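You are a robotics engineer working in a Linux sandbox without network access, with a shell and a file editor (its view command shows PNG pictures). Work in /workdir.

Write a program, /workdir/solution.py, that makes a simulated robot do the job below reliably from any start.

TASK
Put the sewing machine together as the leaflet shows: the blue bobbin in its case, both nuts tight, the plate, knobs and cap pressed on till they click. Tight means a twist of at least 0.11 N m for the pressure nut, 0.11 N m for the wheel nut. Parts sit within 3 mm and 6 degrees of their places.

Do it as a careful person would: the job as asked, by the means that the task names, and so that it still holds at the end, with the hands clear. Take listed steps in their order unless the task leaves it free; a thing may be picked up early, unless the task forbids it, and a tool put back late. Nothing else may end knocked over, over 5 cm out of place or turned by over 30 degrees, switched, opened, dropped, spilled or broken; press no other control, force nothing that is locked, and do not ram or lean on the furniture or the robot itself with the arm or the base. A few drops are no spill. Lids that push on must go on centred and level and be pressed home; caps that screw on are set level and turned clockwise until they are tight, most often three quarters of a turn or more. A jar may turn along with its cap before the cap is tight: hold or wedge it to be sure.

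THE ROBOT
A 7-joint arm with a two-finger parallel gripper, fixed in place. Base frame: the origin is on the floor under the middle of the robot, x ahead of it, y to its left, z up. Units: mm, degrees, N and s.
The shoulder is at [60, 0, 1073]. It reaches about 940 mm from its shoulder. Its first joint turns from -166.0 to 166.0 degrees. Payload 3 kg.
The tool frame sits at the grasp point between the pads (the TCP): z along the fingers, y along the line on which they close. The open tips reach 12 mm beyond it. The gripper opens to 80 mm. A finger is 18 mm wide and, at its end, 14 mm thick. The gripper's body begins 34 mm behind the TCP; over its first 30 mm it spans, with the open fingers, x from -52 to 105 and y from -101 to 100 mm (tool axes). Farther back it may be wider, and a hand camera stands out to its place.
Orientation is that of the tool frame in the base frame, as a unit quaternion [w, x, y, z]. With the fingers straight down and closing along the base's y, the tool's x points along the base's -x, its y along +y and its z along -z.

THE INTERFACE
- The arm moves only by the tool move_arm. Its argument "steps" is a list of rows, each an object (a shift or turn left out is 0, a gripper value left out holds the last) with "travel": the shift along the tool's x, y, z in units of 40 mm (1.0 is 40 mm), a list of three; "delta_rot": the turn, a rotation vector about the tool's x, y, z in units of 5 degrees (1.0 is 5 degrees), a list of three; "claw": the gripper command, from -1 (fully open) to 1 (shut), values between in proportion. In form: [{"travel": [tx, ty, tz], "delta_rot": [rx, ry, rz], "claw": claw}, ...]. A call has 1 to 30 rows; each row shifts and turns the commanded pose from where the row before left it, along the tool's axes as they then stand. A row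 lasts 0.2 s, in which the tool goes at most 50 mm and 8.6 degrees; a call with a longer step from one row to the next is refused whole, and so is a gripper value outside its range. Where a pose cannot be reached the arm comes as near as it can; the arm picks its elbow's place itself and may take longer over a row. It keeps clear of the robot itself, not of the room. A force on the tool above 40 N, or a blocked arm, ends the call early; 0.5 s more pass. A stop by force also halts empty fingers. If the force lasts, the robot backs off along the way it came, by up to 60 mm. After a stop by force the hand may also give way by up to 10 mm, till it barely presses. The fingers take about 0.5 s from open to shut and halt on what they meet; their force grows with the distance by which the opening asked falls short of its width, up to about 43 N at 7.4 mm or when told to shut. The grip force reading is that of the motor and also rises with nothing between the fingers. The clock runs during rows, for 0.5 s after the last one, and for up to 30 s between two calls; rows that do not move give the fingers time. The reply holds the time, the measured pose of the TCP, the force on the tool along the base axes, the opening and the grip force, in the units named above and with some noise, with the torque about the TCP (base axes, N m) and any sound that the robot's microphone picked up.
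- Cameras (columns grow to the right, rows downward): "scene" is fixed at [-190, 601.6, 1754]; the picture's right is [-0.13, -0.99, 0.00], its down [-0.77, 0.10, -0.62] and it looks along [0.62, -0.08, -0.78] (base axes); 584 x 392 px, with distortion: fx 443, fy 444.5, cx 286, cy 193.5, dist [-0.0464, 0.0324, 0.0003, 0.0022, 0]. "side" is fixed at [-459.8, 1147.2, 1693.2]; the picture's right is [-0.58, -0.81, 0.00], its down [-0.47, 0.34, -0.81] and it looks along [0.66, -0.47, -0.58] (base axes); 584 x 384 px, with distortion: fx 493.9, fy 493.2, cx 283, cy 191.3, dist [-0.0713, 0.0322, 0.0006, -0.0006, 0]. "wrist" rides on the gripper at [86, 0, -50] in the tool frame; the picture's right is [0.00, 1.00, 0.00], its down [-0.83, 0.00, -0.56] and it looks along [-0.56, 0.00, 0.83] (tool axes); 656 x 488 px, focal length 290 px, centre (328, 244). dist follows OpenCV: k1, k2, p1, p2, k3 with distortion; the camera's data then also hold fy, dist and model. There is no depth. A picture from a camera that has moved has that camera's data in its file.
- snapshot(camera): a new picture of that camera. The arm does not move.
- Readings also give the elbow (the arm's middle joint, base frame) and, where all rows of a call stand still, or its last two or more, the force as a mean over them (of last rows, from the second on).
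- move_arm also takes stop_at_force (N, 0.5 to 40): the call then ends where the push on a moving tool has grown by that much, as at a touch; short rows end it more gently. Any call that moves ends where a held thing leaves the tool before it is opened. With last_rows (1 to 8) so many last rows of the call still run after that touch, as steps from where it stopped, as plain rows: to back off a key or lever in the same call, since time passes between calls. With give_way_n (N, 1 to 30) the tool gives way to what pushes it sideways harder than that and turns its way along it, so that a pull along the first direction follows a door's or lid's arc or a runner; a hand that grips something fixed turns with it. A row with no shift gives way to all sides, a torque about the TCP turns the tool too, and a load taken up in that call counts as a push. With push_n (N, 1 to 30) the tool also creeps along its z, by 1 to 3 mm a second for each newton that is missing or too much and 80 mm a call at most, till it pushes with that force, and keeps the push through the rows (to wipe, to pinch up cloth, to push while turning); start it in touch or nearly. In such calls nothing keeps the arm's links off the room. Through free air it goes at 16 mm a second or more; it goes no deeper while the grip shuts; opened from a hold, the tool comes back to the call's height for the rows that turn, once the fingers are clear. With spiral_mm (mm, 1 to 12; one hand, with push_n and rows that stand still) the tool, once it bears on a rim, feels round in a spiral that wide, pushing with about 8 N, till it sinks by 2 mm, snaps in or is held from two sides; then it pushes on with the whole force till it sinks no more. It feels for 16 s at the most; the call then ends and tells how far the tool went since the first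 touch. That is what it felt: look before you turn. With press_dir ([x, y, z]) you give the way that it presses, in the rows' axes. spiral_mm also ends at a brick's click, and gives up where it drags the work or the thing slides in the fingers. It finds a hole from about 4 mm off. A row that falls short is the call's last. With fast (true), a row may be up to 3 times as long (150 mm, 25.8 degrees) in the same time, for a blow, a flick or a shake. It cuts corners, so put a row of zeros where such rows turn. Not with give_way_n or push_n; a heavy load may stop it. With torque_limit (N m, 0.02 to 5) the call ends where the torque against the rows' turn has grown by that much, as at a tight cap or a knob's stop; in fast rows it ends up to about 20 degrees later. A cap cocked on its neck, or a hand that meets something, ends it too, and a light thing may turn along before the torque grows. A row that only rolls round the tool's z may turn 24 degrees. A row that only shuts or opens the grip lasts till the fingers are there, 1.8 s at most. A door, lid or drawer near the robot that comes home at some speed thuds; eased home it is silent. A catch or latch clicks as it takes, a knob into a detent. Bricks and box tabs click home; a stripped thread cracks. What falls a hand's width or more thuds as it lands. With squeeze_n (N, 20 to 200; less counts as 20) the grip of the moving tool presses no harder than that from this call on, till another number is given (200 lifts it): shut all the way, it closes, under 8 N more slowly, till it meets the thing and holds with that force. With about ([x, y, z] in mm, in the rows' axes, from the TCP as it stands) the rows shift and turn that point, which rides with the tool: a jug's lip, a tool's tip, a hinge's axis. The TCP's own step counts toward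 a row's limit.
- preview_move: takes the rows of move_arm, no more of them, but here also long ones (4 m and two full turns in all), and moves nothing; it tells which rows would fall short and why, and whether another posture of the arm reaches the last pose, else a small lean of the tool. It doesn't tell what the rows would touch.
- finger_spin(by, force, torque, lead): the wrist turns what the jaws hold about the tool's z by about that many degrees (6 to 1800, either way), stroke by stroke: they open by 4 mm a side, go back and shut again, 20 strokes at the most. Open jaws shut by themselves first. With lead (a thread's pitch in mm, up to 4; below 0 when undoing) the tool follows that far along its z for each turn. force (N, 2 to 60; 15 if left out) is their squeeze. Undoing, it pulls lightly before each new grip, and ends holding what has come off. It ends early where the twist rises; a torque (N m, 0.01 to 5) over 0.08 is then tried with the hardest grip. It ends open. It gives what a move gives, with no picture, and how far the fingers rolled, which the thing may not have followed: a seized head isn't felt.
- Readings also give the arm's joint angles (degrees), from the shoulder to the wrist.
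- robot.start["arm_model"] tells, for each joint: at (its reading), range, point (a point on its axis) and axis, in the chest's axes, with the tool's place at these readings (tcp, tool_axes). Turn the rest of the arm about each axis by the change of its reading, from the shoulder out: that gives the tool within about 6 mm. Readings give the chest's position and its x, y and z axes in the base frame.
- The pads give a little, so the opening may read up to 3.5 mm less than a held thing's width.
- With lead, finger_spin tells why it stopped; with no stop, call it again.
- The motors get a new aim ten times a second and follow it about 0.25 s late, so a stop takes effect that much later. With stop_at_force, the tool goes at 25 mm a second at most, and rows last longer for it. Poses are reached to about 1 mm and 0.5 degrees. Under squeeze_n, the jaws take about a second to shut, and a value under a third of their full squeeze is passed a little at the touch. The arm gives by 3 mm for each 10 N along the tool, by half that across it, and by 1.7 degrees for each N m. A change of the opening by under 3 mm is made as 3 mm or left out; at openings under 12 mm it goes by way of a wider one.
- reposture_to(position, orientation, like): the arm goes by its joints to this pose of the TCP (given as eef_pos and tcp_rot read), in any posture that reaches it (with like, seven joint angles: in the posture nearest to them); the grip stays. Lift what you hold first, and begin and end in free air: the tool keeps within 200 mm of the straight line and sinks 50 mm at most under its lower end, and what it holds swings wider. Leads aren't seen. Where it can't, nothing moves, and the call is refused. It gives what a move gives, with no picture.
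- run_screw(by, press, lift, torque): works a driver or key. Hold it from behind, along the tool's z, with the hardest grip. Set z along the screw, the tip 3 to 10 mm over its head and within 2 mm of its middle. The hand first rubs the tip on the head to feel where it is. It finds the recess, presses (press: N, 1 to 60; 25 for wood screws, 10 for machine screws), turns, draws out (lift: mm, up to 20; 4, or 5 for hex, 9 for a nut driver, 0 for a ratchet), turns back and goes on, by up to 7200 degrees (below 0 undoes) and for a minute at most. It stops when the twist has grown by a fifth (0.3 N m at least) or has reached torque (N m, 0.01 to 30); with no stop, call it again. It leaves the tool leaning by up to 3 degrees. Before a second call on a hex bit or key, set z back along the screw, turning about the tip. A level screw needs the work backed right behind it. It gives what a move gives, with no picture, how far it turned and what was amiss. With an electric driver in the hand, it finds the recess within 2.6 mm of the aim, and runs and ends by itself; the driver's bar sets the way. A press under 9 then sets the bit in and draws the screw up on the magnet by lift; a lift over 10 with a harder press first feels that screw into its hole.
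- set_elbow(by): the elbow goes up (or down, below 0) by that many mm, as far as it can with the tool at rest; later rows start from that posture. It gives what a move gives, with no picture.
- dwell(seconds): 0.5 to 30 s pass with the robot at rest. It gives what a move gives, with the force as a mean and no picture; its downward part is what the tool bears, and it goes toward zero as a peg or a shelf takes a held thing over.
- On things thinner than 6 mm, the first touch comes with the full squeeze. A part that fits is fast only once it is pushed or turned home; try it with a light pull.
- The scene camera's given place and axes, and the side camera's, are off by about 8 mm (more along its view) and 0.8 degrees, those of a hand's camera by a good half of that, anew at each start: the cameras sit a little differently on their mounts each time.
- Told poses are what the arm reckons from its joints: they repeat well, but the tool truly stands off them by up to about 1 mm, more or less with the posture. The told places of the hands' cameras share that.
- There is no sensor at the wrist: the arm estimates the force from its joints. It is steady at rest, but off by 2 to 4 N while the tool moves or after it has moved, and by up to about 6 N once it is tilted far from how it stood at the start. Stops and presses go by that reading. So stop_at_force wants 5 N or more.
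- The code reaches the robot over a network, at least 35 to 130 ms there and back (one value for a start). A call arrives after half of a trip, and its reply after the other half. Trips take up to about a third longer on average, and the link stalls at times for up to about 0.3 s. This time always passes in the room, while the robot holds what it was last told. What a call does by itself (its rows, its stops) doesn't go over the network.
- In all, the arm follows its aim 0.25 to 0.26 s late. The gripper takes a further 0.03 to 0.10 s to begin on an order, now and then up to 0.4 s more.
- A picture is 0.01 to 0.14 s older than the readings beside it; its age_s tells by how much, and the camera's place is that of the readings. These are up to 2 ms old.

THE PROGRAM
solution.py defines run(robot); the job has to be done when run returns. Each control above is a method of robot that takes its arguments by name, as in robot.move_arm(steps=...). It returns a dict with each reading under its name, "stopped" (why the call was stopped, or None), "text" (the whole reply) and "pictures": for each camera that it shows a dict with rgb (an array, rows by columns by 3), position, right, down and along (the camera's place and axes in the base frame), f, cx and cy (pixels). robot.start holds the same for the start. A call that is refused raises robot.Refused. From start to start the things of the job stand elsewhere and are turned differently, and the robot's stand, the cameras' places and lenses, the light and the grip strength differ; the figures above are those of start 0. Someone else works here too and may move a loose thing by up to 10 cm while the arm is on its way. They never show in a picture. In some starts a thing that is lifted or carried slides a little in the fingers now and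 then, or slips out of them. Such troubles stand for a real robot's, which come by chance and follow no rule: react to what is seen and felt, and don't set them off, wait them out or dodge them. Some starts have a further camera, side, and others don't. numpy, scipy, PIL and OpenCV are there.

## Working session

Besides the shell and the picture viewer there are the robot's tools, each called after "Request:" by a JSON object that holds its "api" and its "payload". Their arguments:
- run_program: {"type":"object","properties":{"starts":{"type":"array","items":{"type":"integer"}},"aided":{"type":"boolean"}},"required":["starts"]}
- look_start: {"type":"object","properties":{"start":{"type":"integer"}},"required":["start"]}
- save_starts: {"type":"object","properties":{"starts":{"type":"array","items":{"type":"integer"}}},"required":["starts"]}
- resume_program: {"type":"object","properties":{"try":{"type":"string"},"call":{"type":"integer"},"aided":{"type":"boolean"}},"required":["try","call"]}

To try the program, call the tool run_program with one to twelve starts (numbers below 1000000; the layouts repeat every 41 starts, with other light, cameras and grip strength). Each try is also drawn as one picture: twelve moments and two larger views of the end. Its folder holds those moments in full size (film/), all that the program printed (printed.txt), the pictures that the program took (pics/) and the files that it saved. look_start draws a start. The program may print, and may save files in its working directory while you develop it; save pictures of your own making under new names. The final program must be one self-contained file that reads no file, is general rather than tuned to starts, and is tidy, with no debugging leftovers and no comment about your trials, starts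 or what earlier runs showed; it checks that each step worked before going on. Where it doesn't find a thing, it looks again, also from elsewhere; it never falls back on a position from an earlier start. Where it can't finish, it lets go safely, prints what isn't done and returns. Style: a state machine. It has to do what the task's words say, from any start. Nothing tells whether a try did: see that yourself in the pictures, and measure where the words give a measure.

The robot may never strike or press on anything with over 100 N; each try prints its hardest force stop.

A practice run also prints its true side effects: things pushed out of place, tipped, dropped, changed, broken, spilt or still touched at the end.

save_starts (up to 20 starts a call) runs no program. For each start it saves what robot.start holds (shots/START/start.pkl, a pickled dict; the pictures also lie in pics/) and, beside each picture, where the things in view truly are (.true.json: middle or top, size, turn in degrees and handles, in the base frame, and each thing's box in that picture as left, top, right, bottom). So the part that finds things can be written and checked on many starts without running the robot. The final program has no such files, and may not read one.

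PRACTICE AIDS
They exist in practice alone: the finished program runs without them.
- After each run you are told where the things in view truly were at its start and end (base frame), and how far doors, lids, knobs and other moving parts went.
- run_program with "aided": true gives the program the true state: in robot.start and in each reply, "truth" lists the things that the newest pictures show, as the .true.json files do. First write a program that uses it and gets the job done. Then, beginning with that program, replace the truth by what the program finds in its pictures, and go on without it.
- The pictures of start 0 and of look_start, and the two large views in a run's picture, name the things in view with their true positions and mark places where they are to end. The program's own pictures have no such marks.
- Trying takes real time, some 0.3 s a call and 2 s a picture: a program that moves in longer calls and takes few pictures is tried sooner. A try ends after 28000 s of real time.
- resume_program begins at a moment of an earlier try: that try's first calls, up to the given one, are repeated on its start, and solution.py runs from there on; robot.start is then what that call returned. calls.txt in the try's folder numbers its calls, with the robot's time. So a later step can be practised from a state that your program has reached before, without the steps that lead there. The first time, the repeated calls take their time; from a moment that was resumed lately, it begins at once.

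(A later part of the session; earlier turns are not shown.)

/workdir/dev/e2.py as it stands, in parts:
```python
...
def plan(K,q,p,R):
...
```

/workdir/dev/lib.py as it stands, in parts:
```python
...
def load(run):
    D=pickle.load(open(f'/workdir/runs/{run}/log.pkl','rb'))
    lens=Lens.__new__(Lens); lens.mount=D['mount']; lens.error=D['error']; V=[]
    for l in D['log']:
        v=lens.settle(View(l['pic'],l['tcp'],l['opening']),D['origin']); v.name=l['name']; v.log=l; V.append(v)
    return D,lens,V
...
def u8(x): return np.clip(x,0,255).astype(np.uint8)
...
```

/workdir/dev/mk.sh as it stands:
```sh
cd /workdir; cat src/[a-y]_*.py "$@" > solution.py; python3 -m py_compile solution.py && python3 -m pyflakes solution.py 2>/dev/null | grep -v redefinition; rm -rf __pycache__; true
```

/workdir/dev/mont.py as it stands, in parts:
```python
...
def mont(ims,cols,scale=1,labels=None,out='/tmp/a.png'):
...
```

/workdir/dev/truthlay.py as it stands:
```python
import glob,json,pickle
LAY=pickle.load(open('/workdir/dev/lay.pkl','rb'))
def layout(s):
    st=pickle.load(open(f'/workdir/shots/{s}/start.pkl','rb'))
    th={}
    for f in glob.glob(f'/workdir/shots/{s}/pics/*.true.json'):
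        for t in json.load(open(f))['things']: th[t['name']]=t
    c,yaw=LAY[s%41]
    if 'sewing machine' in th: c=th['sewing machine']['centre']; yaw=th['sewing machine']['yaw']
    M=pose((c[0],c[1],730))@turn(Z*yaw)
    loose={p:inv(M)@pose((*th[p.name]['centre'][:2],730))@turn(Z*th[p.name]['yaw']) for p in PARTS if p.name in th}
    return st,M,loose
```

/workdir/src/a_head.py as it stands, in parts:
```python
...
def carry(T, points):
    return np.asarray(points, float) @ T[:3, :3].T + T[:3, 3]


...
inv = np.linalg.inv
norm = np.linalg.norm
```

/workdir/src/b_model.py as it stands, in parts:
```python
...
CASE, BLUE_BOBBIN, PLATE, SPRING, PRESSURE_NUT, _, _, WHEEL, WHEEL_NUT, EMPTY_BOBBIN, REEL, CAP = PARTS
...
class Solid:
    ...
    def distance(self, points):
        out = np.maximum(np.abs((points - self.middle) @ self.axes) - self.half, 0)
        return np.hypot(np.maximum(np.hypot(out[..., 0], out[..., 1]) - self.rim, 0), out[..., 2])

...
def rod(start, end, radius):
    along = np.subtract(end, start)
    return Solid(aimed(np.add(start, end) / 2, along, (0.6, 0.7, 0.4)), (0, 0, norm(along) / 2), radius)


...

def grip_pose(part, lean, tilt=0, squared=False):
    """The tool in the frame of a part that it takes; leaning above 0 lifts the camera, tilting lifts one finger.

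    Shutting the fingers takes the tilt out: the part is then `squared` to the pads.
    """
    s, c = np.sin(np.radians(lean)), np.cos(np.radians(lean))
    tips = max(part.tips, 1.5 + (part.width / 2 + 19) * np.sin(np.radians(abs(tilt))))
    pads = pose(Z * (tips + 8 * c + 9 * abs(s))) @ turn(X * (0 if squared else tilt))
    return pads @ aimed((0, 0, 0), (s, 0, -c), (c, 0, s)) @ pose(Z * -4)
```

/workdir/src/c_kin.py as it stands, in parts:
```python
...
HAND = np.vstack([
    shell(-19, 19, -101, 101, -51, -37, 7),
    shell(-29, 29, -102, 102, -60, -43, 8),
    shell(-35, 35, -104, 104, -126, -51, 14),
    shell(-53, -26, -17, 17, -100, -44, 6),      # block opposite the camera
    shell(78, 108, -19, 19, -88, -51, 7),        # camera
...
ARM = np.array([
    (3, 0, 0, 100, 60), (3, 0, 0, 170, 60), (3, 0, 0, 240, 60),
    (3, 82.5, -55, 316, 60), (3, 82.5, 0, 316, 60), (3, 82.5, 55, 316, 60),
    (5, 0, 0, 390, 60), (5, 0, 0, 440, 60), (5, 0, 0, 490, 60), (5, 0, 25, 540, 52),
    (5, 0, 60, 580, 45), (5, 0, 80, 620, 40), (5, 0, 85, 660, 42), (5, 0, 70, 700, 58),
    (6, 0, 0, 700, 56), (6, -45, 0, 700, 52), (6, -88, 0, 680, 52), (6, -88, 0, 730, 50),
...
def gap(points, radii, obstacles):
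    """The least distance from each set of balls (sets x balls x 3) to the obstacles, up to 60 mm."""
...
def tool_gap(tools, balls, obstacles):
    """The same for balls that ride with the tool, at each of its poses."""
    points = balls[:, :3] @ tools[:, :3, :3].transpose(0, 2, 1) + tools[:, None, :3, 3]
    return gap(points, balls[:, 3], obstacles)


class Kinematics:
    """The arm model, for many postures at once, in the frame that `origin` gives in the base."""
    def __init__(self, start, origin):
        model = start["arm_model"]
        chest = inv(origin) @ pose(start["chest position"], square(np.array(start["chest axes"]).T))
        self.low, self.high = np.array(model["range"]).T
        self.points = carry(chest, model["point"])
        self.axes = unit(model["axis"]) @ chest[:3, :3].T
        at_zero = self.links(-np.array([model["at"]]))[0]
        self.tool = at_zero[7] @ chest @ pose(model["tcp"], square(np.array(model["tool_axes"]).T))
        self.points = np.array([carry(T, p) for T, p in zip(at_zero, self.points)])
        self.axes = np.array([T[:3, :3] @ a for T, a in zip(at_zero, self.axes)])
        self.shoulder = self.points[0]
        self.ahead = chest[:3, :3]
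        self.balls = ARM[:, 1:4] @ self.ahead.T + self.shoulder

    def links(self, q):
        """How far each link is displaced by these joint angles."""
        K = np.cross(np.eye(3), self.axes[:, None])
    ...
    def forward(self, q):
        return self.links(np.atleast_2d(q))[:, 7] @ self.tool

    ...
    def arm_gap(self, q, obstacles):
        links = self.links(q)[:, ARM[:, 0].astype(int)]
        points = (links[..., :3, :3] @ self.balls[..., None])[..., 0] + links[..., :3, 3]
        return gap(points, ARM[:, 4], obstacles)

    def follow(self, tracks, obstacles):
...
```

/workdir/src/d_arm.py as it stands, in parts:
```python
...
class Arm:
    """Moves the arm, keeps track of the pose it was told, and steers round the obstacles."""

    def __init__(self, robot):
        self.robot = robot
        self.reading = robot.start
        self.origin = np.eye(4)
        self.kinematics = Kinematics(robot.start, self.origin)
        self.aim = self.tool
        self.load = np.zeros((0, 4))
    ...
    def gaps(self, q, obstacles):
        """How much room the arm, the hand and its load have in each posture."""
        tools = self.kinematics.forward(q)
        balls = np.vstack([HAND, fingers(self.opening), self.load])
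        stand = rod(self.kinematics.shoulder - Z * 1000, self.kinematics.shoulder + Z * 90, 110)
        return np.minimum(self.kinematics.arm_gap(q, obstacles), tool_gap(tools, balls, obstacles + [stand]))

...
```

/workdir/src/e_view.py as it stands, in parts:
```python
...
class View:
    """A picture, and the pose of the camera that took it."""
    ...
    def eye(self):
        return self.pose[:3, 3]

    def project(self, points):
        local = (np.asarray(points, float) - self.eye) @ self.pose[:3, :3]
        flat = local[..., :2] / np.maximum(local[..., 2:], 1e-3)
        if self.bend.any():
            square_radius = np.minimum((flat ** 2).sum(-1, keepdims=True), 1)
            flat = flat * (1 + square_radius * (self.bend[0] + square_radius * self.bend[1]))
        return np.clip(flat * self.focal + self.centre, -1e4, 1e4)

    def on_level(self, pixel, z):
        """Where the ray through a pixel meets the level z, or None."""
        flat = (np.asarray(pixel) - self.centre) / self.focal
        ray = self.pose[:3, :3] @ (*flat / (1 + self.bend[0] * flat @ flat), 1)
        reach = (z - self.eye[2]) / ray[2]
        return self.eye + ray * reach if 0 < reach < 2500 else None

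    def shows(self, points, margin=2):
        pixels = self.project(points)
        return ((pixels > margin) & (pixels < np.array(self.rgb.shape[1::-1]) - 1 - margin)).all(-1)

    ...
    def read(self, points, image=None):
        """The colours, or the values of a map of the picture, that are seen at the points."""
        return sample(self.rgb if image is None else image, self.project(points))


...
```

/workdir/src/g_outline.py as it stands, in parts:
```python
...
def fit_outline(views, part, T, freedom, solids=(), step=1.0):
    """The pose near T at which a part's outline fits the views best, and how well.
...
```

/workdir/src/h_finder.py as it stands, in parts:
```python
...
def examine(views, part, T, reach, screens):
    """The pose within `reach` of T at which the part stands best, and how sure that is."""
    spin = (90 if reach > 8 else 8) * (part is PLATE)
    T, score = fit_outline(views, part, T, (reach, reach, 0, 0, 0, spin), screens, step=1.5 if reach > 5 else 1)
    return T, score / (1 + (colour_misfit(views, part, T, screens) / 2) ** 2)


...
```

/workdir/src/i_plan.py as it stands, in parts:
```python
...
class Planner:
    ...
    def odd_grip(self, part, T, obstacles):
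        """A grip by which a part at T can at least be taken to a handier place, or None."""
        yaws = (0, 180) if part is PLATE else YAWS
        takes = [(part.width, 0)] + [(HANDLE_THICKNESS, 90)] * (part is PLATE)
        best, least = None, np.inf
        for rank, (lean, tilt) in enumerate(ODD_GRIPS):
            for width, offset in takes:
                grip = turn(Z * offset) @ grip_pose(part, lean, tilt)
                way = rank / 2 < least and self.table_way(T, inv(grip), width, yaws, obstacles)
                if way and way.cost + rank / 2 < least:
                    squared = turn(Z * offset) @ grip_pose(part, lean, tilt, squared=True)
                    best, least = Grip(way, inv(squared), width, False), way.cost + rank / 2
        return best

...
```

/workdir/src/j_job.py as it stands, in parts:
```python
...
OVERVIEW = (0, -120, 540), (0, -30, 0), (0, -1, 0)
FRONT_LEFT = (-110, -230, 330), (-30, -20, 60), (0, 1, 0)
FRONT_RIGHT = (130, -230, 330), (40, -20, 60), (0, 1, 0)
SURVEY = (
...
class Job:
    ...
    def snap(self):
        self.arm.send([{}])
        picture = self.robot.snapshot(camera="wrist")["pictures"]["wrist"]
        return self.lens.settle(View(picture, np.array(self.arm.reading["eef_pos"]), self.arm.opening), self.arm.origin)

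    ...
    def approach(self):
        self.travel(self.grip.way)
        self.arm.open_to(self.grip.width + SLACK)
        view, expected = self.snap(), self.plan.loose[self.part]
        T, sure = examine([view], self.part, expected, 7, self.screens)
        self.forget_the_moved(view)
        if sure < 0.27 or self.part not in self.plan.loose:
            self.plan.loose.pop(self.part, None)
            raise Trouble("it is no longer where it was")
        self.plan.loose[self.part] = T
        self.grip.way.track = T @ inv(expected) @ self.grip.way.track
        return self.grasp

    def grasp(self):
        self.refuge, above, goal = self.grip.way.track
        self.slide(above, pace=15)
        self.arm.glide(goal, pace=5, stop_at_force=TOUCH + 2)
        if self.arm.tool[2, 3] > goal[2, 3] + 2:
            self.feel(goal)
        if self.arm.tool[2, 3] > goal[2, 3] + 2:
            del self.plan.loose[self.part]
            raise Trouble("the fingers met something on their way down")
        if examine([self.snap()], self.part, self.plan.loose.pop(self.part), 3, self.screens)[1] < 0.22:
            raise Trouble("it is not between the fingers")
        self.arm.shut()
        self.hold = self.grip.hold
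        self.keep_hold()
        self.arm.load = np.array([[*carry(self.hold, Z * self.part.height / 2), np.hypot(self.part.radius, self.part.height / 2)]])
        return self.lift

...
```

```bash
cd /workdir; cat > /tmp/x.py <<'E'
exec(open('/workdir/dev/lib.py').read())
np.set_printoptions(precision=0)
out=pickle.load(open('runs/019_start12/out.pkl','rb'))
st=pickle.load(open('/workdir/shots/12/start.pkl','rb')); K=Kinematics(st,np.eye(4))
def el(q): L=K.links(np.array([q]))[0]; return carry(L[3],K.balls[4])
ok=[o for o in out if o[0]]
Q=np.array([o[3] for o in ok]); print(Q.min(0),Q.max(0)); E=np.array([el(q) for q in Q]); print(E.min(0),E.max(0))
dev=np.array([np.abs(o[2]-o[3]).max() for o in ok]); print(np.quantile(dev,[.5,.8,.9,.95,.99,1]))
for o in out:
    if not o[0]: print('REF',o[1],o[2],'tcp',K.forward(o[2])[0][:3,3],'el',el(o[2]),o[3][:30])
for o,d in zip(ok,dev):
    if d>6: print('dev',o[2],o[3]-o[2],'el',el(o[2]))
E
python3 /tmp/x.py | head -70
```

```text
[ -84.  -36.  -45.   88. -164.  -31. -206.] [ 74.  71. 136. 170. 165. 175. 120.]
[ -55. -259. 1163.] [ 354.  258. 1399.]
[ 2.  4.  5.  6. 10. 14.]
REF [   9.  -19.   89.  136.  -38.  111. -129.] [   4.  -24.  100.  140.  -31.  143. -171.] tcp [  87.  207. 1148.] el [ -88.   72. 1355.] it found no way there; nothing
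REF [   9.  -19.   89.  136.  -38.  111. -129.] [   7.  -21.  104.  139.  -33.   95. -115.] tcp [  85.  333. 1005.] el [ -83.   63. 1360.] it found no way there; nothing
REF [  74.   -9.   31.  152.  -29.   85. -128.] [  78.   -9.   44.  147.  -52.   88. -126.] tcp [  35.  360. 1018.] el [   6.   23. 1394.] it found no way there; nothing
REF [ 14. -17.  51. 161. -95.  98. 115.] [ 10. -15.  65. 164. -58. 101. 115.] tcp [ 303.  114. 1030.] el [   3.   66. 1388.] it found no way there; nothing
REF [  6. -25.  57. 144. 156. -14. 120.] [ 13. -31.  73. 137. 151. -16. 115.] tcp [ 186.  440. 1070.] el [ -97.   44. 1356.] it found no way there; nothing
REF [ -18.   55.   50.  162. -103.  -26.   22.] [ -20.   61.   42.  168. -104.  -29.   49.] tcp [ 33. 314. 932.] el [ 367.  -54. 1172.] it found no way there; nothing
REF [-31. -24.  95. 129. -69.  52. -30.] [-26. -36.  81. 133. -48.  50. -38.] tcp [ 432.  376. 1108.] el [ -61.  150. 1337.] it found no way there; nothing
REF [-31. -24.  95. 129. -69.  52. -30.] [-20. -24. 107. 130. -69.  44. -37.] tcp [ 184.  561. 1014.] el [ -55.  126. 1352.] it found no way there; nothing
REF [-21. -36.  54. 130. -32.  83.  19.] [ -9. -44.  36. 130. -13.  96.  29.] tcp [ 352.  119. 1231.] el [ -99.   74. 1348.] it found no way there; nothing
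REF [-14. -31.  60. 144. -31.  58.  90.] [-19. -33.  66. 143. -27.  33.  95.] tcp [ 442.  330. 1076.] el [ -53.  117. 1356.] it found no way there; nothing
REF [-11.  -7. 103. 118. -51. 140. 114.] [ -2. -10. 124. 120. -61. 143. 115.] tcp [  11.  355. 1235.] el [ -38.   72. 1376.] it found no way there; nothing
REF [-13. -18.  98. 115. -23. 132. 108.] [-23. -24.  97. 114.  34. 139. 115.] tcp [   5.  343. 1124.] el [ -34.  129. 1358.] it found no way there; nothing
REF [ -9. -20.  92. 112. -35. 127. 110.] [ -8. -17. 107. 112. -32. 119. 111.] tcp [  95.  394. 1155.] el [ -45.   95. 1367.] it found no way there; nothing
dev [ 49.  -3. -37. 118.  -9.  94. -63.] [-6.  0.  6.  0.  0. -0.  0.] el [ 130.    4. 1392.]
dev [   8.    1.   35.  130.   22.  144. -154.] [ 8. -0. -8.  0.  0.  0. -0.] el [ 124.   58. 1388.]
dev [-11.   1. 109. 113. -45. 158. -66.] [ 7.  1. -6. -0.  0.  0.  1.] el [  56.   80. 1390.]
dev [-12.  -1. 108. 130. -63. 147. -99.] [ 7. -1. -7.  0.  0. -1. -0.] el [  46.   83. 1389.]
dev [ -22.   -3.   48.   96.    7.   67. -174.] [-6. -0.  6.  0.  1. -0. -1.] el [ 118.   43. 1392.]
dev [  7.   1.  25. 157.   7.  33.  48.] [-9.  0.  9. -0. -0.  0.  0.] el [ 136.   45. 1387.]
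dev [  8.   0.  18. 131.  80. 106.  37.] [-7. -0.  6. -0. -0. -0.  0.] el [ 136.   36. 1389.]
dev [  1.  -3.   7. 124.  99. 111.  70.] [-8.  0.  8. -0.  0.  0.  0.] el [ 126.   11. 1393.]
dev [  2.  -3.  12. 143.  41.  99. 115.] [ 6. -0. -6.  0. -0. -0.  0.] el [ 124.   20. 1393.]
dev [ 17.   0.  -3. 127. 105. 111.  48.] [-8.  0.  8. -0. -0. -0. -0.] el [ 143.   20. 1388.]
dev [  15.    6.   11.  110.   39.  149. -101.] [ 8.  0. -8. -0. -0.  1. -1.] el [ 163.   45. 1380.]
dev [  76.    1.   -3.  154.   60.   51. -205.] [-9.  0.  9. -0. -0.  0. -0.] el [  85.   82. 1388.]
dev [  74.    4.   -4.  158.   78.   25. -205.] [-10.   0.  10.  -0.  -0.  -0.   0.] el [  96.  100. 1382.]
dev [ 32.  -4.   2. 109. 160.  -8.  64.] [-8. -0.  8.  1. -5.  0.  6.] el [ 111.   35. 1394.]
dev [ -2. -19.  42. 146. 160. -15. 112.] [ 3.  1. -1.  1. -6.  0.  7.] el [  17.   57. 1392.]
dev [-39. -17.  84. 109. 128.  -6. 115.] [ -2.   1.   1.  -2.   8.  -1. -10.] el [  47.  116. 1378.]
dev [-40. -25.  76. 108. 142. -11.  96.] [ 1. -0.  0.  1. -7.  0.  7.] el [  25.  133. 1369.]
dev [-35.  23. 101. 103. 158. -12. 101.] [ 0. -0. -1. -1.  6. -0. -7.] el [ 197.    2. 1370.]
dev [-37.  36.  32. 139. -69. -27. 115.] [-12.   5.  12.   3.   9.   7. -14.] el [ 278. -111. 1289.]
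dev [-49.  51.  44. 140. -57. -26. 108.] [-2.  1.  3.  1.  5.  2. -6.] el [ 289. -177. 1224.]
dev [ -56.   50.   64.  144. -160.  -18.   60.] [ 1. -2. -3.  1.  8. -1. -9.] el [ 269. -179. 1250.]
dev [ -45.   41.   54.  144. -160.  -12.   56.] [ 0. -0. -2.  0.  5. -0. -6.] el [ 282. -124. 1278.]
dev [ -35.   32.  109.  146. -160.    3.   10.] [ 1.  1. -2.  1.  4.  1. -6.] el [ 222.  -17. 1356.]
dev [ -46.   32.  115.  140. -160.  -11.   32.] [ -1.  -0.  -1.   1.   8.  -0. -10.] el [ 208.  -45. 1361.]
dev [ -63.   29.  122.  136. -160.  -13.   30.] [ -1.  -1.  -1.   1.   9.  -0. -11.] el [ 176.  -73. 1369.]
dev [ -81.   34.  126.  132. -145.  -19.   38.] [-3. -2.  0.  1.  7. -1. -7.] el [ 148. -125. 1362.]
dev [ -42.    1.  123.  116. -102.   50.  -24.] [ 6.  0. -6.  0. -0. -0.  0.] el [  76.   79. 1390.]
dev [-22.  -5. 107. 118. -65. 140. 115.] [ 6. -2. -6.  0.  1. -2. -1.] el [  43.   92. 1386.]
```

```bash
cd /workdir; ls runs/019_start12/film; cat > /tmp/x.py <<'E'
exec(open('/workdir/dev/lib.py').read())
from PIL import Image
import glob
f=sorted(glob.glob('runs/018_start12/film/*'))
st=pickle.load(open('/workdir/shots/12/start.pkl','rb')); print(list(st['pictures']), [k for k in st if k!='pictures']); print(st['arm_model'])
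mont([Image.open(f[1]).convert('RGB'),Image.open('start0/pics/000_side.png').convert('RGB'),Image.open('start0/pics/000_scene.png').convert('RGB')],3)
E
python3 /tmp/x.py
```

```text
00_0s.png
01_23s.png
02_57s.png
03_79s.png
04_104s.png
05_130s.png
06_181s.png
07_227s.png
08_281s.png
09_348s.png
10_478s.png
11_541s.png
['scene', 'wrist', 'side'] ['stopped', 'text', 'time', 'eef_pos', 'tcp_rot', 'ft_force', 'ft_torque', 'grip_width', 'gripper_force', 'joint angles', 'elbow', 'chest position', 'chest axes', 'arm_model']
{'at': [14.74, -37.49, 3.91, 134.32, 2.4, 83.14, 17.55], 'range': [[-164.0, 164.0], [-99.0, 99.0], [-164.0, 164.0], [6.0, 174.0], [-164.0, 164.0], [-33.0, 179.0], [-209.0, 119.0]], 'point': [[60.0, 0.0, 0.0], [60.0, 0.0, 0.0], [-126.0, -48.9, 250.7], [-64.3, -26.9, 300.8], [307.6, 94.4, 336.6], [307.6, 94.4, 336.6], [391.4, 120.9, 229.6]], 'axis': [[0.0, 0.0, 1.0], [-0.2545, 0.9671, 0.0], [-0.5886, -0.1549, 0.7935], [-0.3062, 0.9511, -0.0415], [0.9465, 0.2995, -0.1199], [-0.3017, 0.9534, 0.0], [-0.0004, -0.0001, -1.0]], 'slides': [False, False, False, False, False, False, False], 'tcp': [391.4, 120.9, 129.6], 'tool_axes': [[-1.0, -0.0002, 0.0004], [-0.0002, 1.0, -0.0001], [-0.0004, -0.0001, -1.0]]}
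```

View /tmp/a.png

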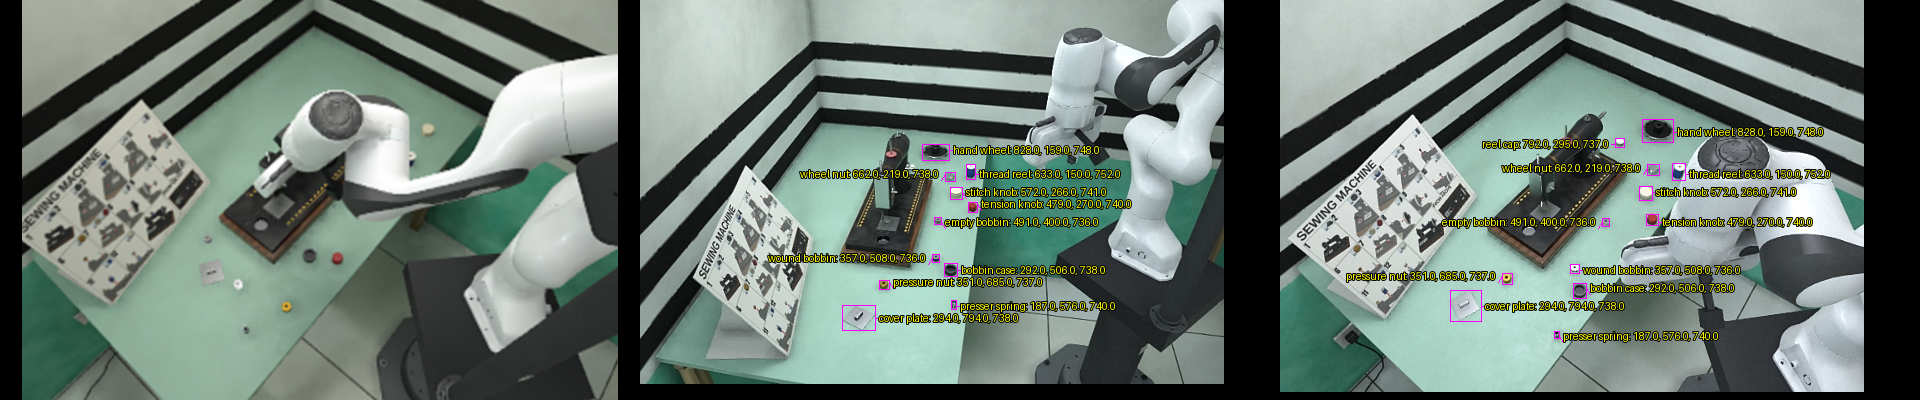

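```bash
cd /workdir; cat > /tmp/x.py <<'E'
exec(open('/workdir/dev/lib.py').read())
ims=[]
for n in range(44):
    st=pickle.load(open(f'/workdir/shots/{n}/start.pkl','rb'))
    if n<12: print(n,{k:np.round(p['position']) for k,p in st['pictures'].items() if k!='wrist'})
    if 'side' in st['pictures'] and len(ims)<6:
        v=View(st['pictures']['side']); im=u8(v.rgb*1.5).copy()
        for x,y,c in((-190,150,(255,0,0)),(-190,0,(0,255,0)),(-100,150,(0,0,255))):
            for z in range(740,1700,40):
                u=v.project(np.array([x,y,z])); cv2.circle(im,(int(u[0]),int(u[1])),1,c,-1)
        ims.append(im)
mont(ims,3)
E
python3 /tmp/x.py
```

```text
0 {'scene': array([-190.,  602., 1754.]), 'side': array([-460., 1147., 1693.])}
1 {'scene': array([-399.,  413., 1562.]), 'side': array([-1020.,   485.,  1976.])}
2 {'scene': array([-429.,  268., 1540.]), 'side': array([-1047.,   716.,  1949.])}
3 {'scene': array([-372.,  715., 1688.]), 'side': array([-1078.,   331.,  2016.])}
4 {'scene': array([  -8.,  929., 1672.]), 'side': array([ 376.,  103., 1980.])}
5 {'scene': array([-323.,  692., 1587.]), 'side': array([-935.,  305., 2039.])}
6 {'scene': array([-483.,  292., 1533.]), 'side': array([-1068.,   810.,  1926.])}
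7 {'scene': array([-154.,  571., 1699.]), 'side': array([-389., 1177., 2225.])}
8 {'scene': array([-234.,  421., 1704.]), 'side': array([-125., 1091., 1951.])}
9 {'scene': array([ 490.,   37., 1980.]), 'side': array([ 141., 1039., 1811.])}
10 {'scene': array([-307.,  567., 1573.]), 'side': array([-847.,  687., 2088.])}
11 {'scene': array([ 348.,   51., 1972.]), 'side': array([ 103., 1194., 1996.])}
```

View /tmp/a.png

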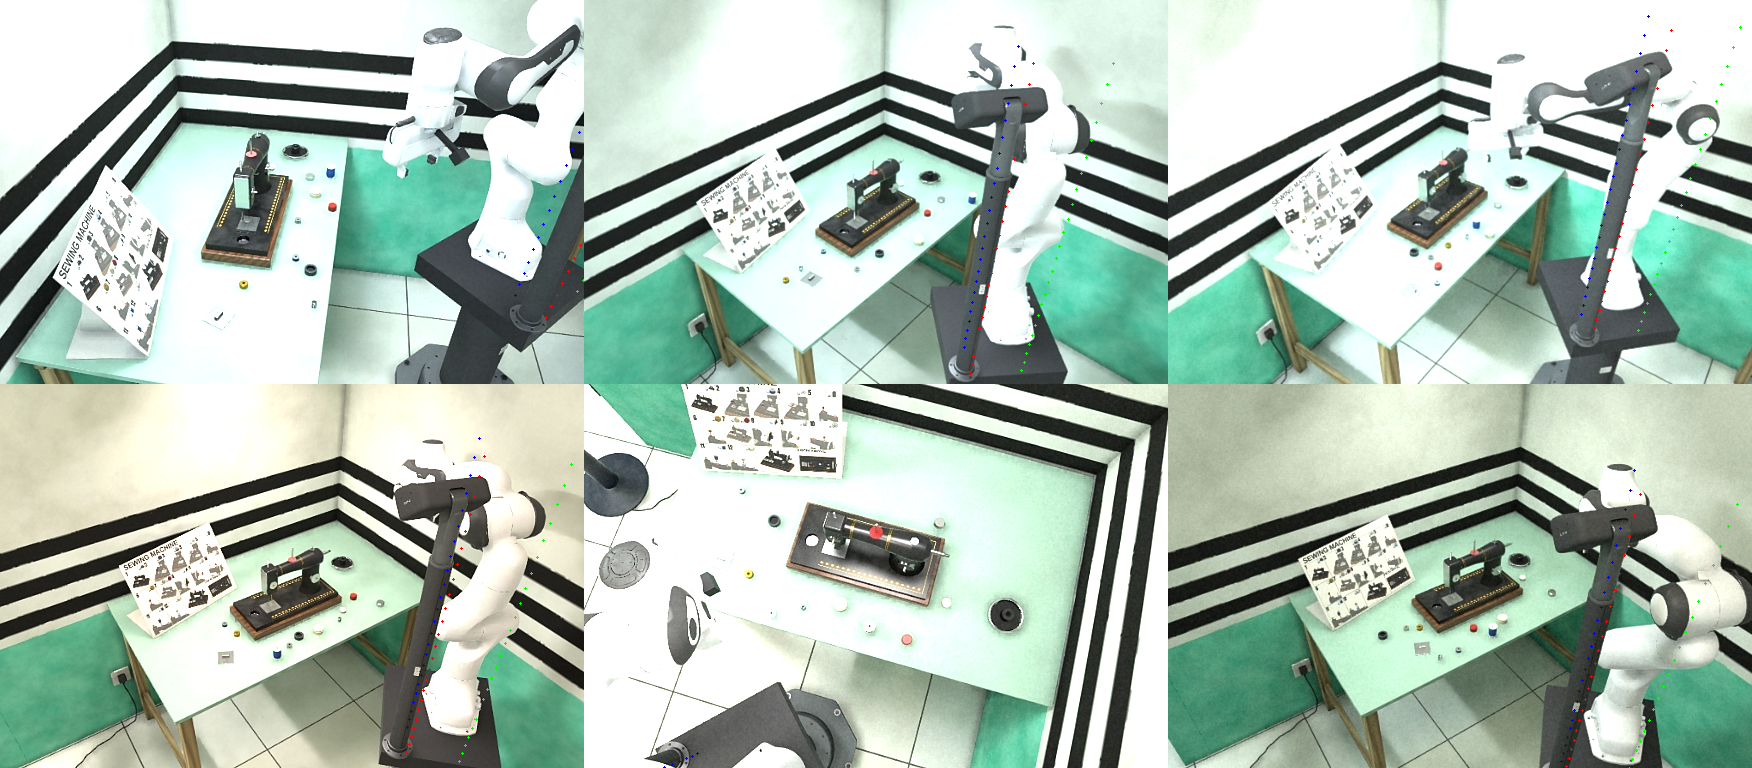

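```bash
cd /workdir; cat > /tmp/x.py <<'E'
exec(open('/workdir/dev/lib.py').read())
V={n:View(pickle.load(open(f'/workdir/shots/{n}/start.pkl','rb'))['pictures']['side']) for n in range(6)}
# mast foot pixels
px={0:(528,322),1:(963-584,371),2:(1583-1168,336),3:(397,748-384)}
f=least_squares(lambda p:np.concatenate([V[n].project(p)-px[n] for n in px]),(-140,180,740)); print(f.x,f.fun)
px={1:(1012-584,105),2:(1644-1168,80),3:(457,498-384),5:(1618-1168,523-384)}
f=least_squares(lambda p:np.concatenate([V[n].project(p)-px[n] for n in px]),(-140,180,1600)); print(f.x,f.fun)
print(V[4].on_level((30,100),20))
ims=[];lab=[]
for n in range(44):
    st=pickle.load(open(f'/workdir/shots/{n}/start.pkl','rb'))
    if 'side' in st['pictures']:
        c=np.array(st['pictures']['scene']['position']); v=View(st['pictures']['side'])
        P=np.array([[c[0],c[1],z] for z in range(0,int(c[2]),60)])
        if v.shows(P).mean()>0.3 and norm(c[:2]-(60,0))<1000:
            im=u8(v.rgb).copy()
            for u in v.project(P): cv2.circle(im,(int(u[0]),int(u[1])),2,(255,0,0),-1)
            ims.append(im); lab.append(f'{n} {c.round()}')
print(len(ims)); mont(ims[:12],4,0.8,lab)
E
python3 /tmp/x.py
```

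```text
[-160.53  167.81  710.22] [ 0.65 -0.86 -1.99 -0.19 -1.8   0.46  2.62  1.04]
[-141.17  163.46 1555.18] [-3.18  0.5  -2.55 -7.58  5.59 -2.69 -1.4   9.23]
[-240.24 1471.48   20.  ]
36
```

View /tmp/a.png

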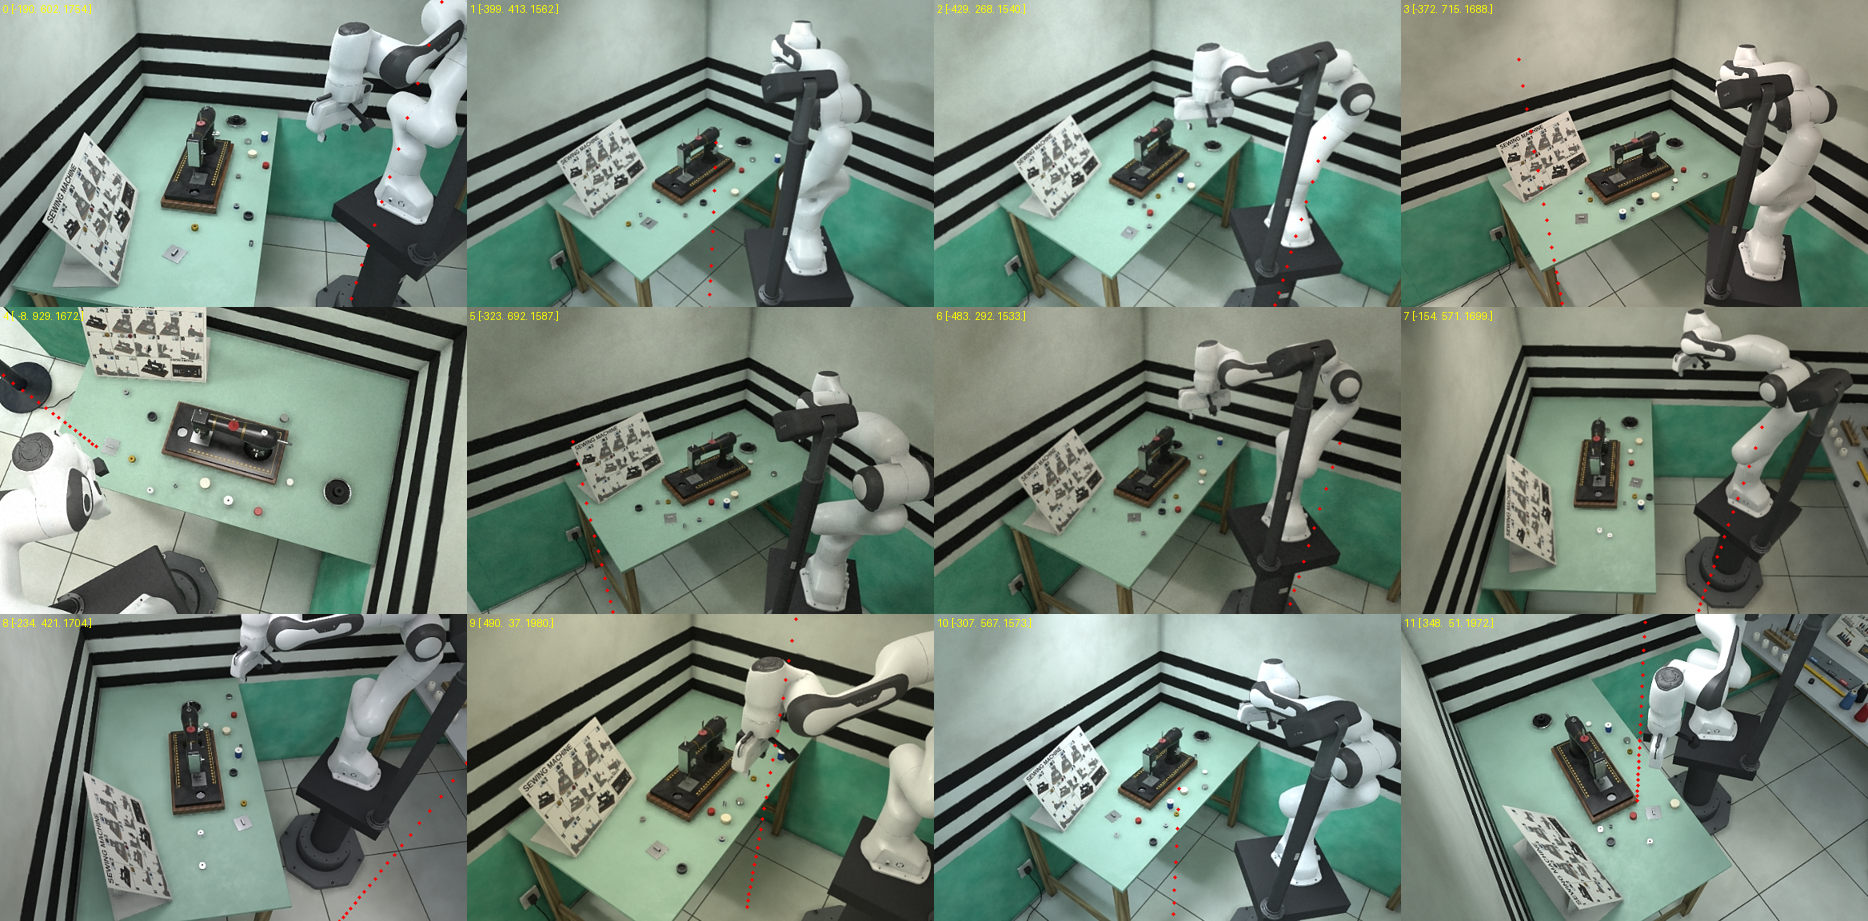

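```bash
cd /workdir; cat > /tmp/x.py <<'E'
exec(open('/workdir/dev/lib.py').read())
np.set_printoptions(precision=0)
import re
out=pickle.load(open('runs/019_start12/out.pkl','rb'))
st=pickle.load(open('/workdir/shots/12/start.pkl','rb')); K=Kinematics(st,np.eye(4))
ok=[o[3] for o in out if o[0]]; ref=[o[2] for o in out if not o[0]]
for r in ('018_start24','018_start12','018_start29'):
    for l in open(f'/workdir/runs/{r}/spy.txt'):
        if 'REFUSED' in l:
            a,b=[np.array(x.split(),float) for x in re.findall(r'\[([^\]]*)\]',l)]; ok.append(a); ref.append(b)
ok=np.array(ok); ref=np.array(ref); ref=ref[np.unique(np.round(ref/5),axis=0,return_index=True)[1]]
mast=[rod((-160,168,700),(-160,168,1560),28)]
def pts(q):
    L=K.links(q)[:,ARM[:,0].astype(int)]; return (L[...,:3,:3]@K.balls[...,None])[...,0]+L[...,:3,3]
for name,Q in(('ok',ok),('ref',ref)):
    d=mast[0].distance(pts(Q))-ARM[:,4]; T=K.forward(Q); H=np.array([carry(t,HAND[:,:3]) for t in T]); h=(mast[0].distance(H)-HAND[:,3]).min(1)
    s=(rod(K.shoulder-Z*400,K.shoulder,70).distance(H)-HAND[:,3]).min(1)
    for i in np.argsort(d.min(1))[:10 if name=='ok' else 30]: print(name,Q[i],'mast',d[i].min().round(),'ball',d[i].argmin(),'hand-mast',h[i].round(),'hand-base',s[i].round())
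    print('min hand-base',s.min())
E
python3 /tmp/x.py
```

```text
ok [-21. -36.  54. 130. -32.  83.  19.] mast -4.0 ball 5 hand-mast 444.0 hand-base 281.0
ok [-14. -31.  60. 144. -31.  58.  90.] mast -2.0 ball 5 hand-mast 423.0 hand-base 253.0
ok [-18. -33.  60. 132. -50.  84.  45.] mast -2.0 ball 5 hand-mast 447.0 hand-base 280.0
ok [-14. -22.  91. 129. 156. -20. 116.] mast -1.0 ball 5 hand-mast 319.0 hand-base 256.0
ok [ 24. -36.  60. 151. -89.  26.  13.] mast -1.0 ball 6 hand-mast 274.0 hand-base 263.0
ok [ 24. -36.  60. 151. -89.  26.  13.] mast -1.0 ball 6 hand-mast 273.0 hand-base 263.0
ok [ 24. -36.  60. 151. -89.  26.  13.] mast -1.0 ball 6 hand-mast 273.0 hand-base 263.0
ok [ 24. -36.  60. 151. -90.  26.  13.] mast -1.0 ball 6 hand-mast 273.0 hand-base 263.0
ok [ 24. -36.  60. 151. -90.  26.  13.] mast -0.0 ball 6 hand-mast 273.0 hand-base 263.0
ok [ 24. -37.  59. 151. -90.  26.  14.] mast -0.0 ball 6 hand-mast 273.0 hand-base 263.0
min hand-base 89.40319421788143
ref [  11.  -49.   79.  159. -130.   16.   -5.] mast -60.0 ball 6 hand-mast 250.0 hand-base 192.0
ref [   7.  -21.  104.  139.  -33.   95. -115.] mast -49.0 ball 6 hand-mast 181.0 hand-base 236.0
ref [   4.  -24.  100.  140.  -31.  143. -171.] mast -37.0 ball 6 hand-mast 129.0 hand-base 114.0
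ref [ -2. -10. 124. 120. -61. 143. 115.] mast -36.0 ball 7 hand-mast 110.0 hand-base 277.0
ref [  78.   -9.   44.  147.  -52.   88. -126.] mast -29.0 ball 11 hand-mast 134.0 hand-base 241.0
ref [  19.  -41.   66.  154. -103.   22.    7.] mast -25.0 ball 6 hand-mast 272.0 hand-base 235.0
ref [  19.  -41.   66.  154. -102.   22.    7.] mast -25.0 ball 6 hand-mast 271.0 hand-base 235.0
ref [-26. -36.  81. 133. -48.  50. -38.] mast -24.0 ball 5 hand-mast 442.0 hand-base 333.0
ref [ -9. -44.  36. 130. -13.  96.  29.] mast -24.0 ball 5 hand-mast 373.0 hand-base 256.0
ref [  23.  -58.   71.  169. -138.   10.    4.] mast -24.0 ball 7 hand-mast 212.0 hand-base 131.0
ref [ 13. -31.  73. 137. 151. -16. 115.] mast -23.0 ball 6 hand-mast 281.0 hand-base 229.0
ref [-20. -24. 107. 130. -69.  44. -37.] mast -20.0 ball 5 hand-mast 336.0 hand-base 361.0
ref [  26.  -59.   68.  170. -138.    9.    2.] mast -16.0 ball 8 hand-mast 205.0 hand-base 127.0
ref [  25.  -56.   68.  170. -135.   12.   -1.] mast -14.0 ball 7 hand-mast 210.0 hand-base 131.0
ref [-19. -33.  66. 143. -27.  33.  95.] mast -12.0 ball 5 hand-mast 446.0 hand-base 300.0
ref [  28.  -53.   64.  167. -124.   15.    8.] mast -9.0 ball 8 hand-mast 223.0 hand-base 149.0
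ref [-23. -24.  97. 114.  34. 139. 115.] mast -6.0 ball 5 hand-mast 219.0 hand-base 290.0
ref [  30.  -54.   61.  167. -123.   14.    7.] mast -3.0 ball 8 hand-mast 222.0 hand-base 150.0
ref [  30.  -54.   61.  168. -124.   14.    7.] mast -1.0 ball 8 hand-mast 221.0 hand-base 144.0
ref [ -8. -17. 107. 112. -32. 119. 111.] mast 3.0 ball 6 hand-mast 209.0 hand-base 303.0
ref [ 10. -15.  65. 164. -58. 101. 115.] mast 53.0 ball 5 hand-mast 283.0 hand-base 94.0
ref [ -20.   61.   42.  168. -104.  -29.   49.] mast 201.0 ball 13 hand-mast 135.0 hand-base 110.0
min hand-base 93.9148516786208
```

```bash
cd /workdir; python3 - <<'E'
p='src/c_kin.py'; s=open(p).read()
s=s.replace('''        self.balls = ARM[:, 1:4] @ self.ahead.T + self.shoulder
''','''        self.balls = ARM[:, 1:4] @ self.ahead.T + self.shoulder
        self.mast = rod(*carry(inv(origin), [(-160, 168, 700), (-160, 168, 1650)]), 30)
        self.trunk = rod(self.shoulder - Z * 1000, self.shoulder + Z * 60, 170)
''')
s=s.replace('''        return gap(points, ARM[:, 4], obstacles)
''','''        tools = self.forward(q)
        return np.minimum(gap(points, ARM[:, 4], obstacles + [self.mast]), tool_gap(tools, HAND, [self.mast, self.trunk]))
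''')
open(p,'w').write(s)
p='src/d_arm.py'; s=open(p).read()
s=s.replace('''        stand = rod(self.kinematics.shoulder - Z * 1000, self.kinematics.shoulder + Z * 90, 110)
''','').replace("obstacles + [stand]","obstacles")
open(p,'w').write(s)
p='src/b_model.py'; s=open(p).read()
s=s.replace("def grip_pose(part, lean, tilt=0, squared=False):","def grip_pose(part, lean, tilt=0, squared=False, odd=False):")
s=s.replace("tips = max(part.tips, 1.5","tips = max(2 if odd and part.height < 20 else part.tips, 1.5")
open(p,'w').write(s)
p='src/i_plan.py'; s=open(p).read()
s=s.replace("grip_pose(part, lean, tilt)","grip_pose(part, lean, tilt, odd=True)").replace("squared=True)","squared=True, odd=True)")
open(p,'w').write(s)
p='src/j_job.py'; s=open(p).read()
s=s.replace("T, sure = examine([view], self.part, expected, 7, self.screens)","T, sure = fit_outline([view], self.part, expected, (7, 7, 0, 0, 0, 8 * (self.part is PLATE)), self.screens)")
s=s.replace("if sure < 0.27 or","if sure < 0.3 or")
s=s.replace("if examine([self.snap()], self.part, self.plan.loose.pop(self.part), 3, self.screens)[1] < 0.22:","if fit_outline([self.snap()], self.part, self.plan.loose.pop(self.part), (3, 3, 0, 0, 0, 0), self.screens)[1] < 0.27:")
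s=s.replace("FRONT_LEFT = (-110, -230, 330)","FRONT_LEFT = (-110, -215, 340)").replace("FRONT_RIGHT = (130, -230, 330)","FRONT_RIGHT = (130, -215, 340)")
open(p,'w').write(s)
E
sh dev/mk.sh dev/spy.py; cat dev/t7.py; time python3 dev/t7.py 24 12 29 3
```

```text
exec(open('/workdir/dev/lib.py').read())
class R:
    def __init__(s,st): s.start=st
rng=[int(a) for a in sys.argv[1:]]
for s in rng:
    st,M,loose=layout(s); A=Arm(R(st)); A.work_in(M); P=Planner(A); P.loose=dict(loose); out=f'{s:2d} n{len(loose)}'; t=time.time()
    def stage(p):
        g=P.odd_grip(p,P.loose[p],P.obstacles(p))
        if not g: return f' [{p.name}: NO GRIP]'
        G=g.way.track[-1]; o=f' [{p.name} w{g.width:.0f} lean{np.degrees(np.arccos(-G[2,2])):.0f} tilt{np.degrees(np.arcsin(G[2,1])):.0f} c{g.way.cost:.1f}'
        try: w=P.handy_place(p,g.hold,g.width)
        except Trouble: return o+' NO PLACE]'
        P.loose[p]=w.track[-1]@g.hold; return o+f' ->{P.loose[p][:2,3].round()}]'
    for p in PARTS:
        if p is WHEEL:
            for q in P.shut_in_by_wheel(): out+=' early'+stage(q)
        if p in P.loose:
            g=P.direct_grip(p,P.loose[p],P.obstacles(p))
            if not g: out+=stage(p); g=P.direct_grip(p,P.loose[p],P.obstacles(p))
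            if g: out+=f' {np.degrees(np.arccos(-g.hold[2,2])):.0f}:{g.way.cost:.0f}'
            del P.loose[p]
        P.mounted.append(p)
    print(out,f't{time.time()-t:.0f}',flush=True)
24 n12 10:0 10:1 10:0 30:0 0:2 30:0 30:0 0:0 0:0 0:0 15:0 15:1 t4
12 n12 10:0 10:3 10:1 0:1 0:0 30:0 15:0 0:1 0:0 0:1 0:0 15:1 t4
29 n12 10:1 10:0 10:1 0:0 0:0 30:0 15:1 15:1 0:0 0:0 15:1 0:0 t4
 3 n12 10:0 [wound bobbin w21 lean33 tilt15 c1.7 ->[ 420. -220.]] 10:0 10:1 0:0 0:4 0:0 0:0 15:1 0:0 0:0 0:0 15:0 t4
real	0m16.539s
user	0m16.558s
sys	0m0.113s
```

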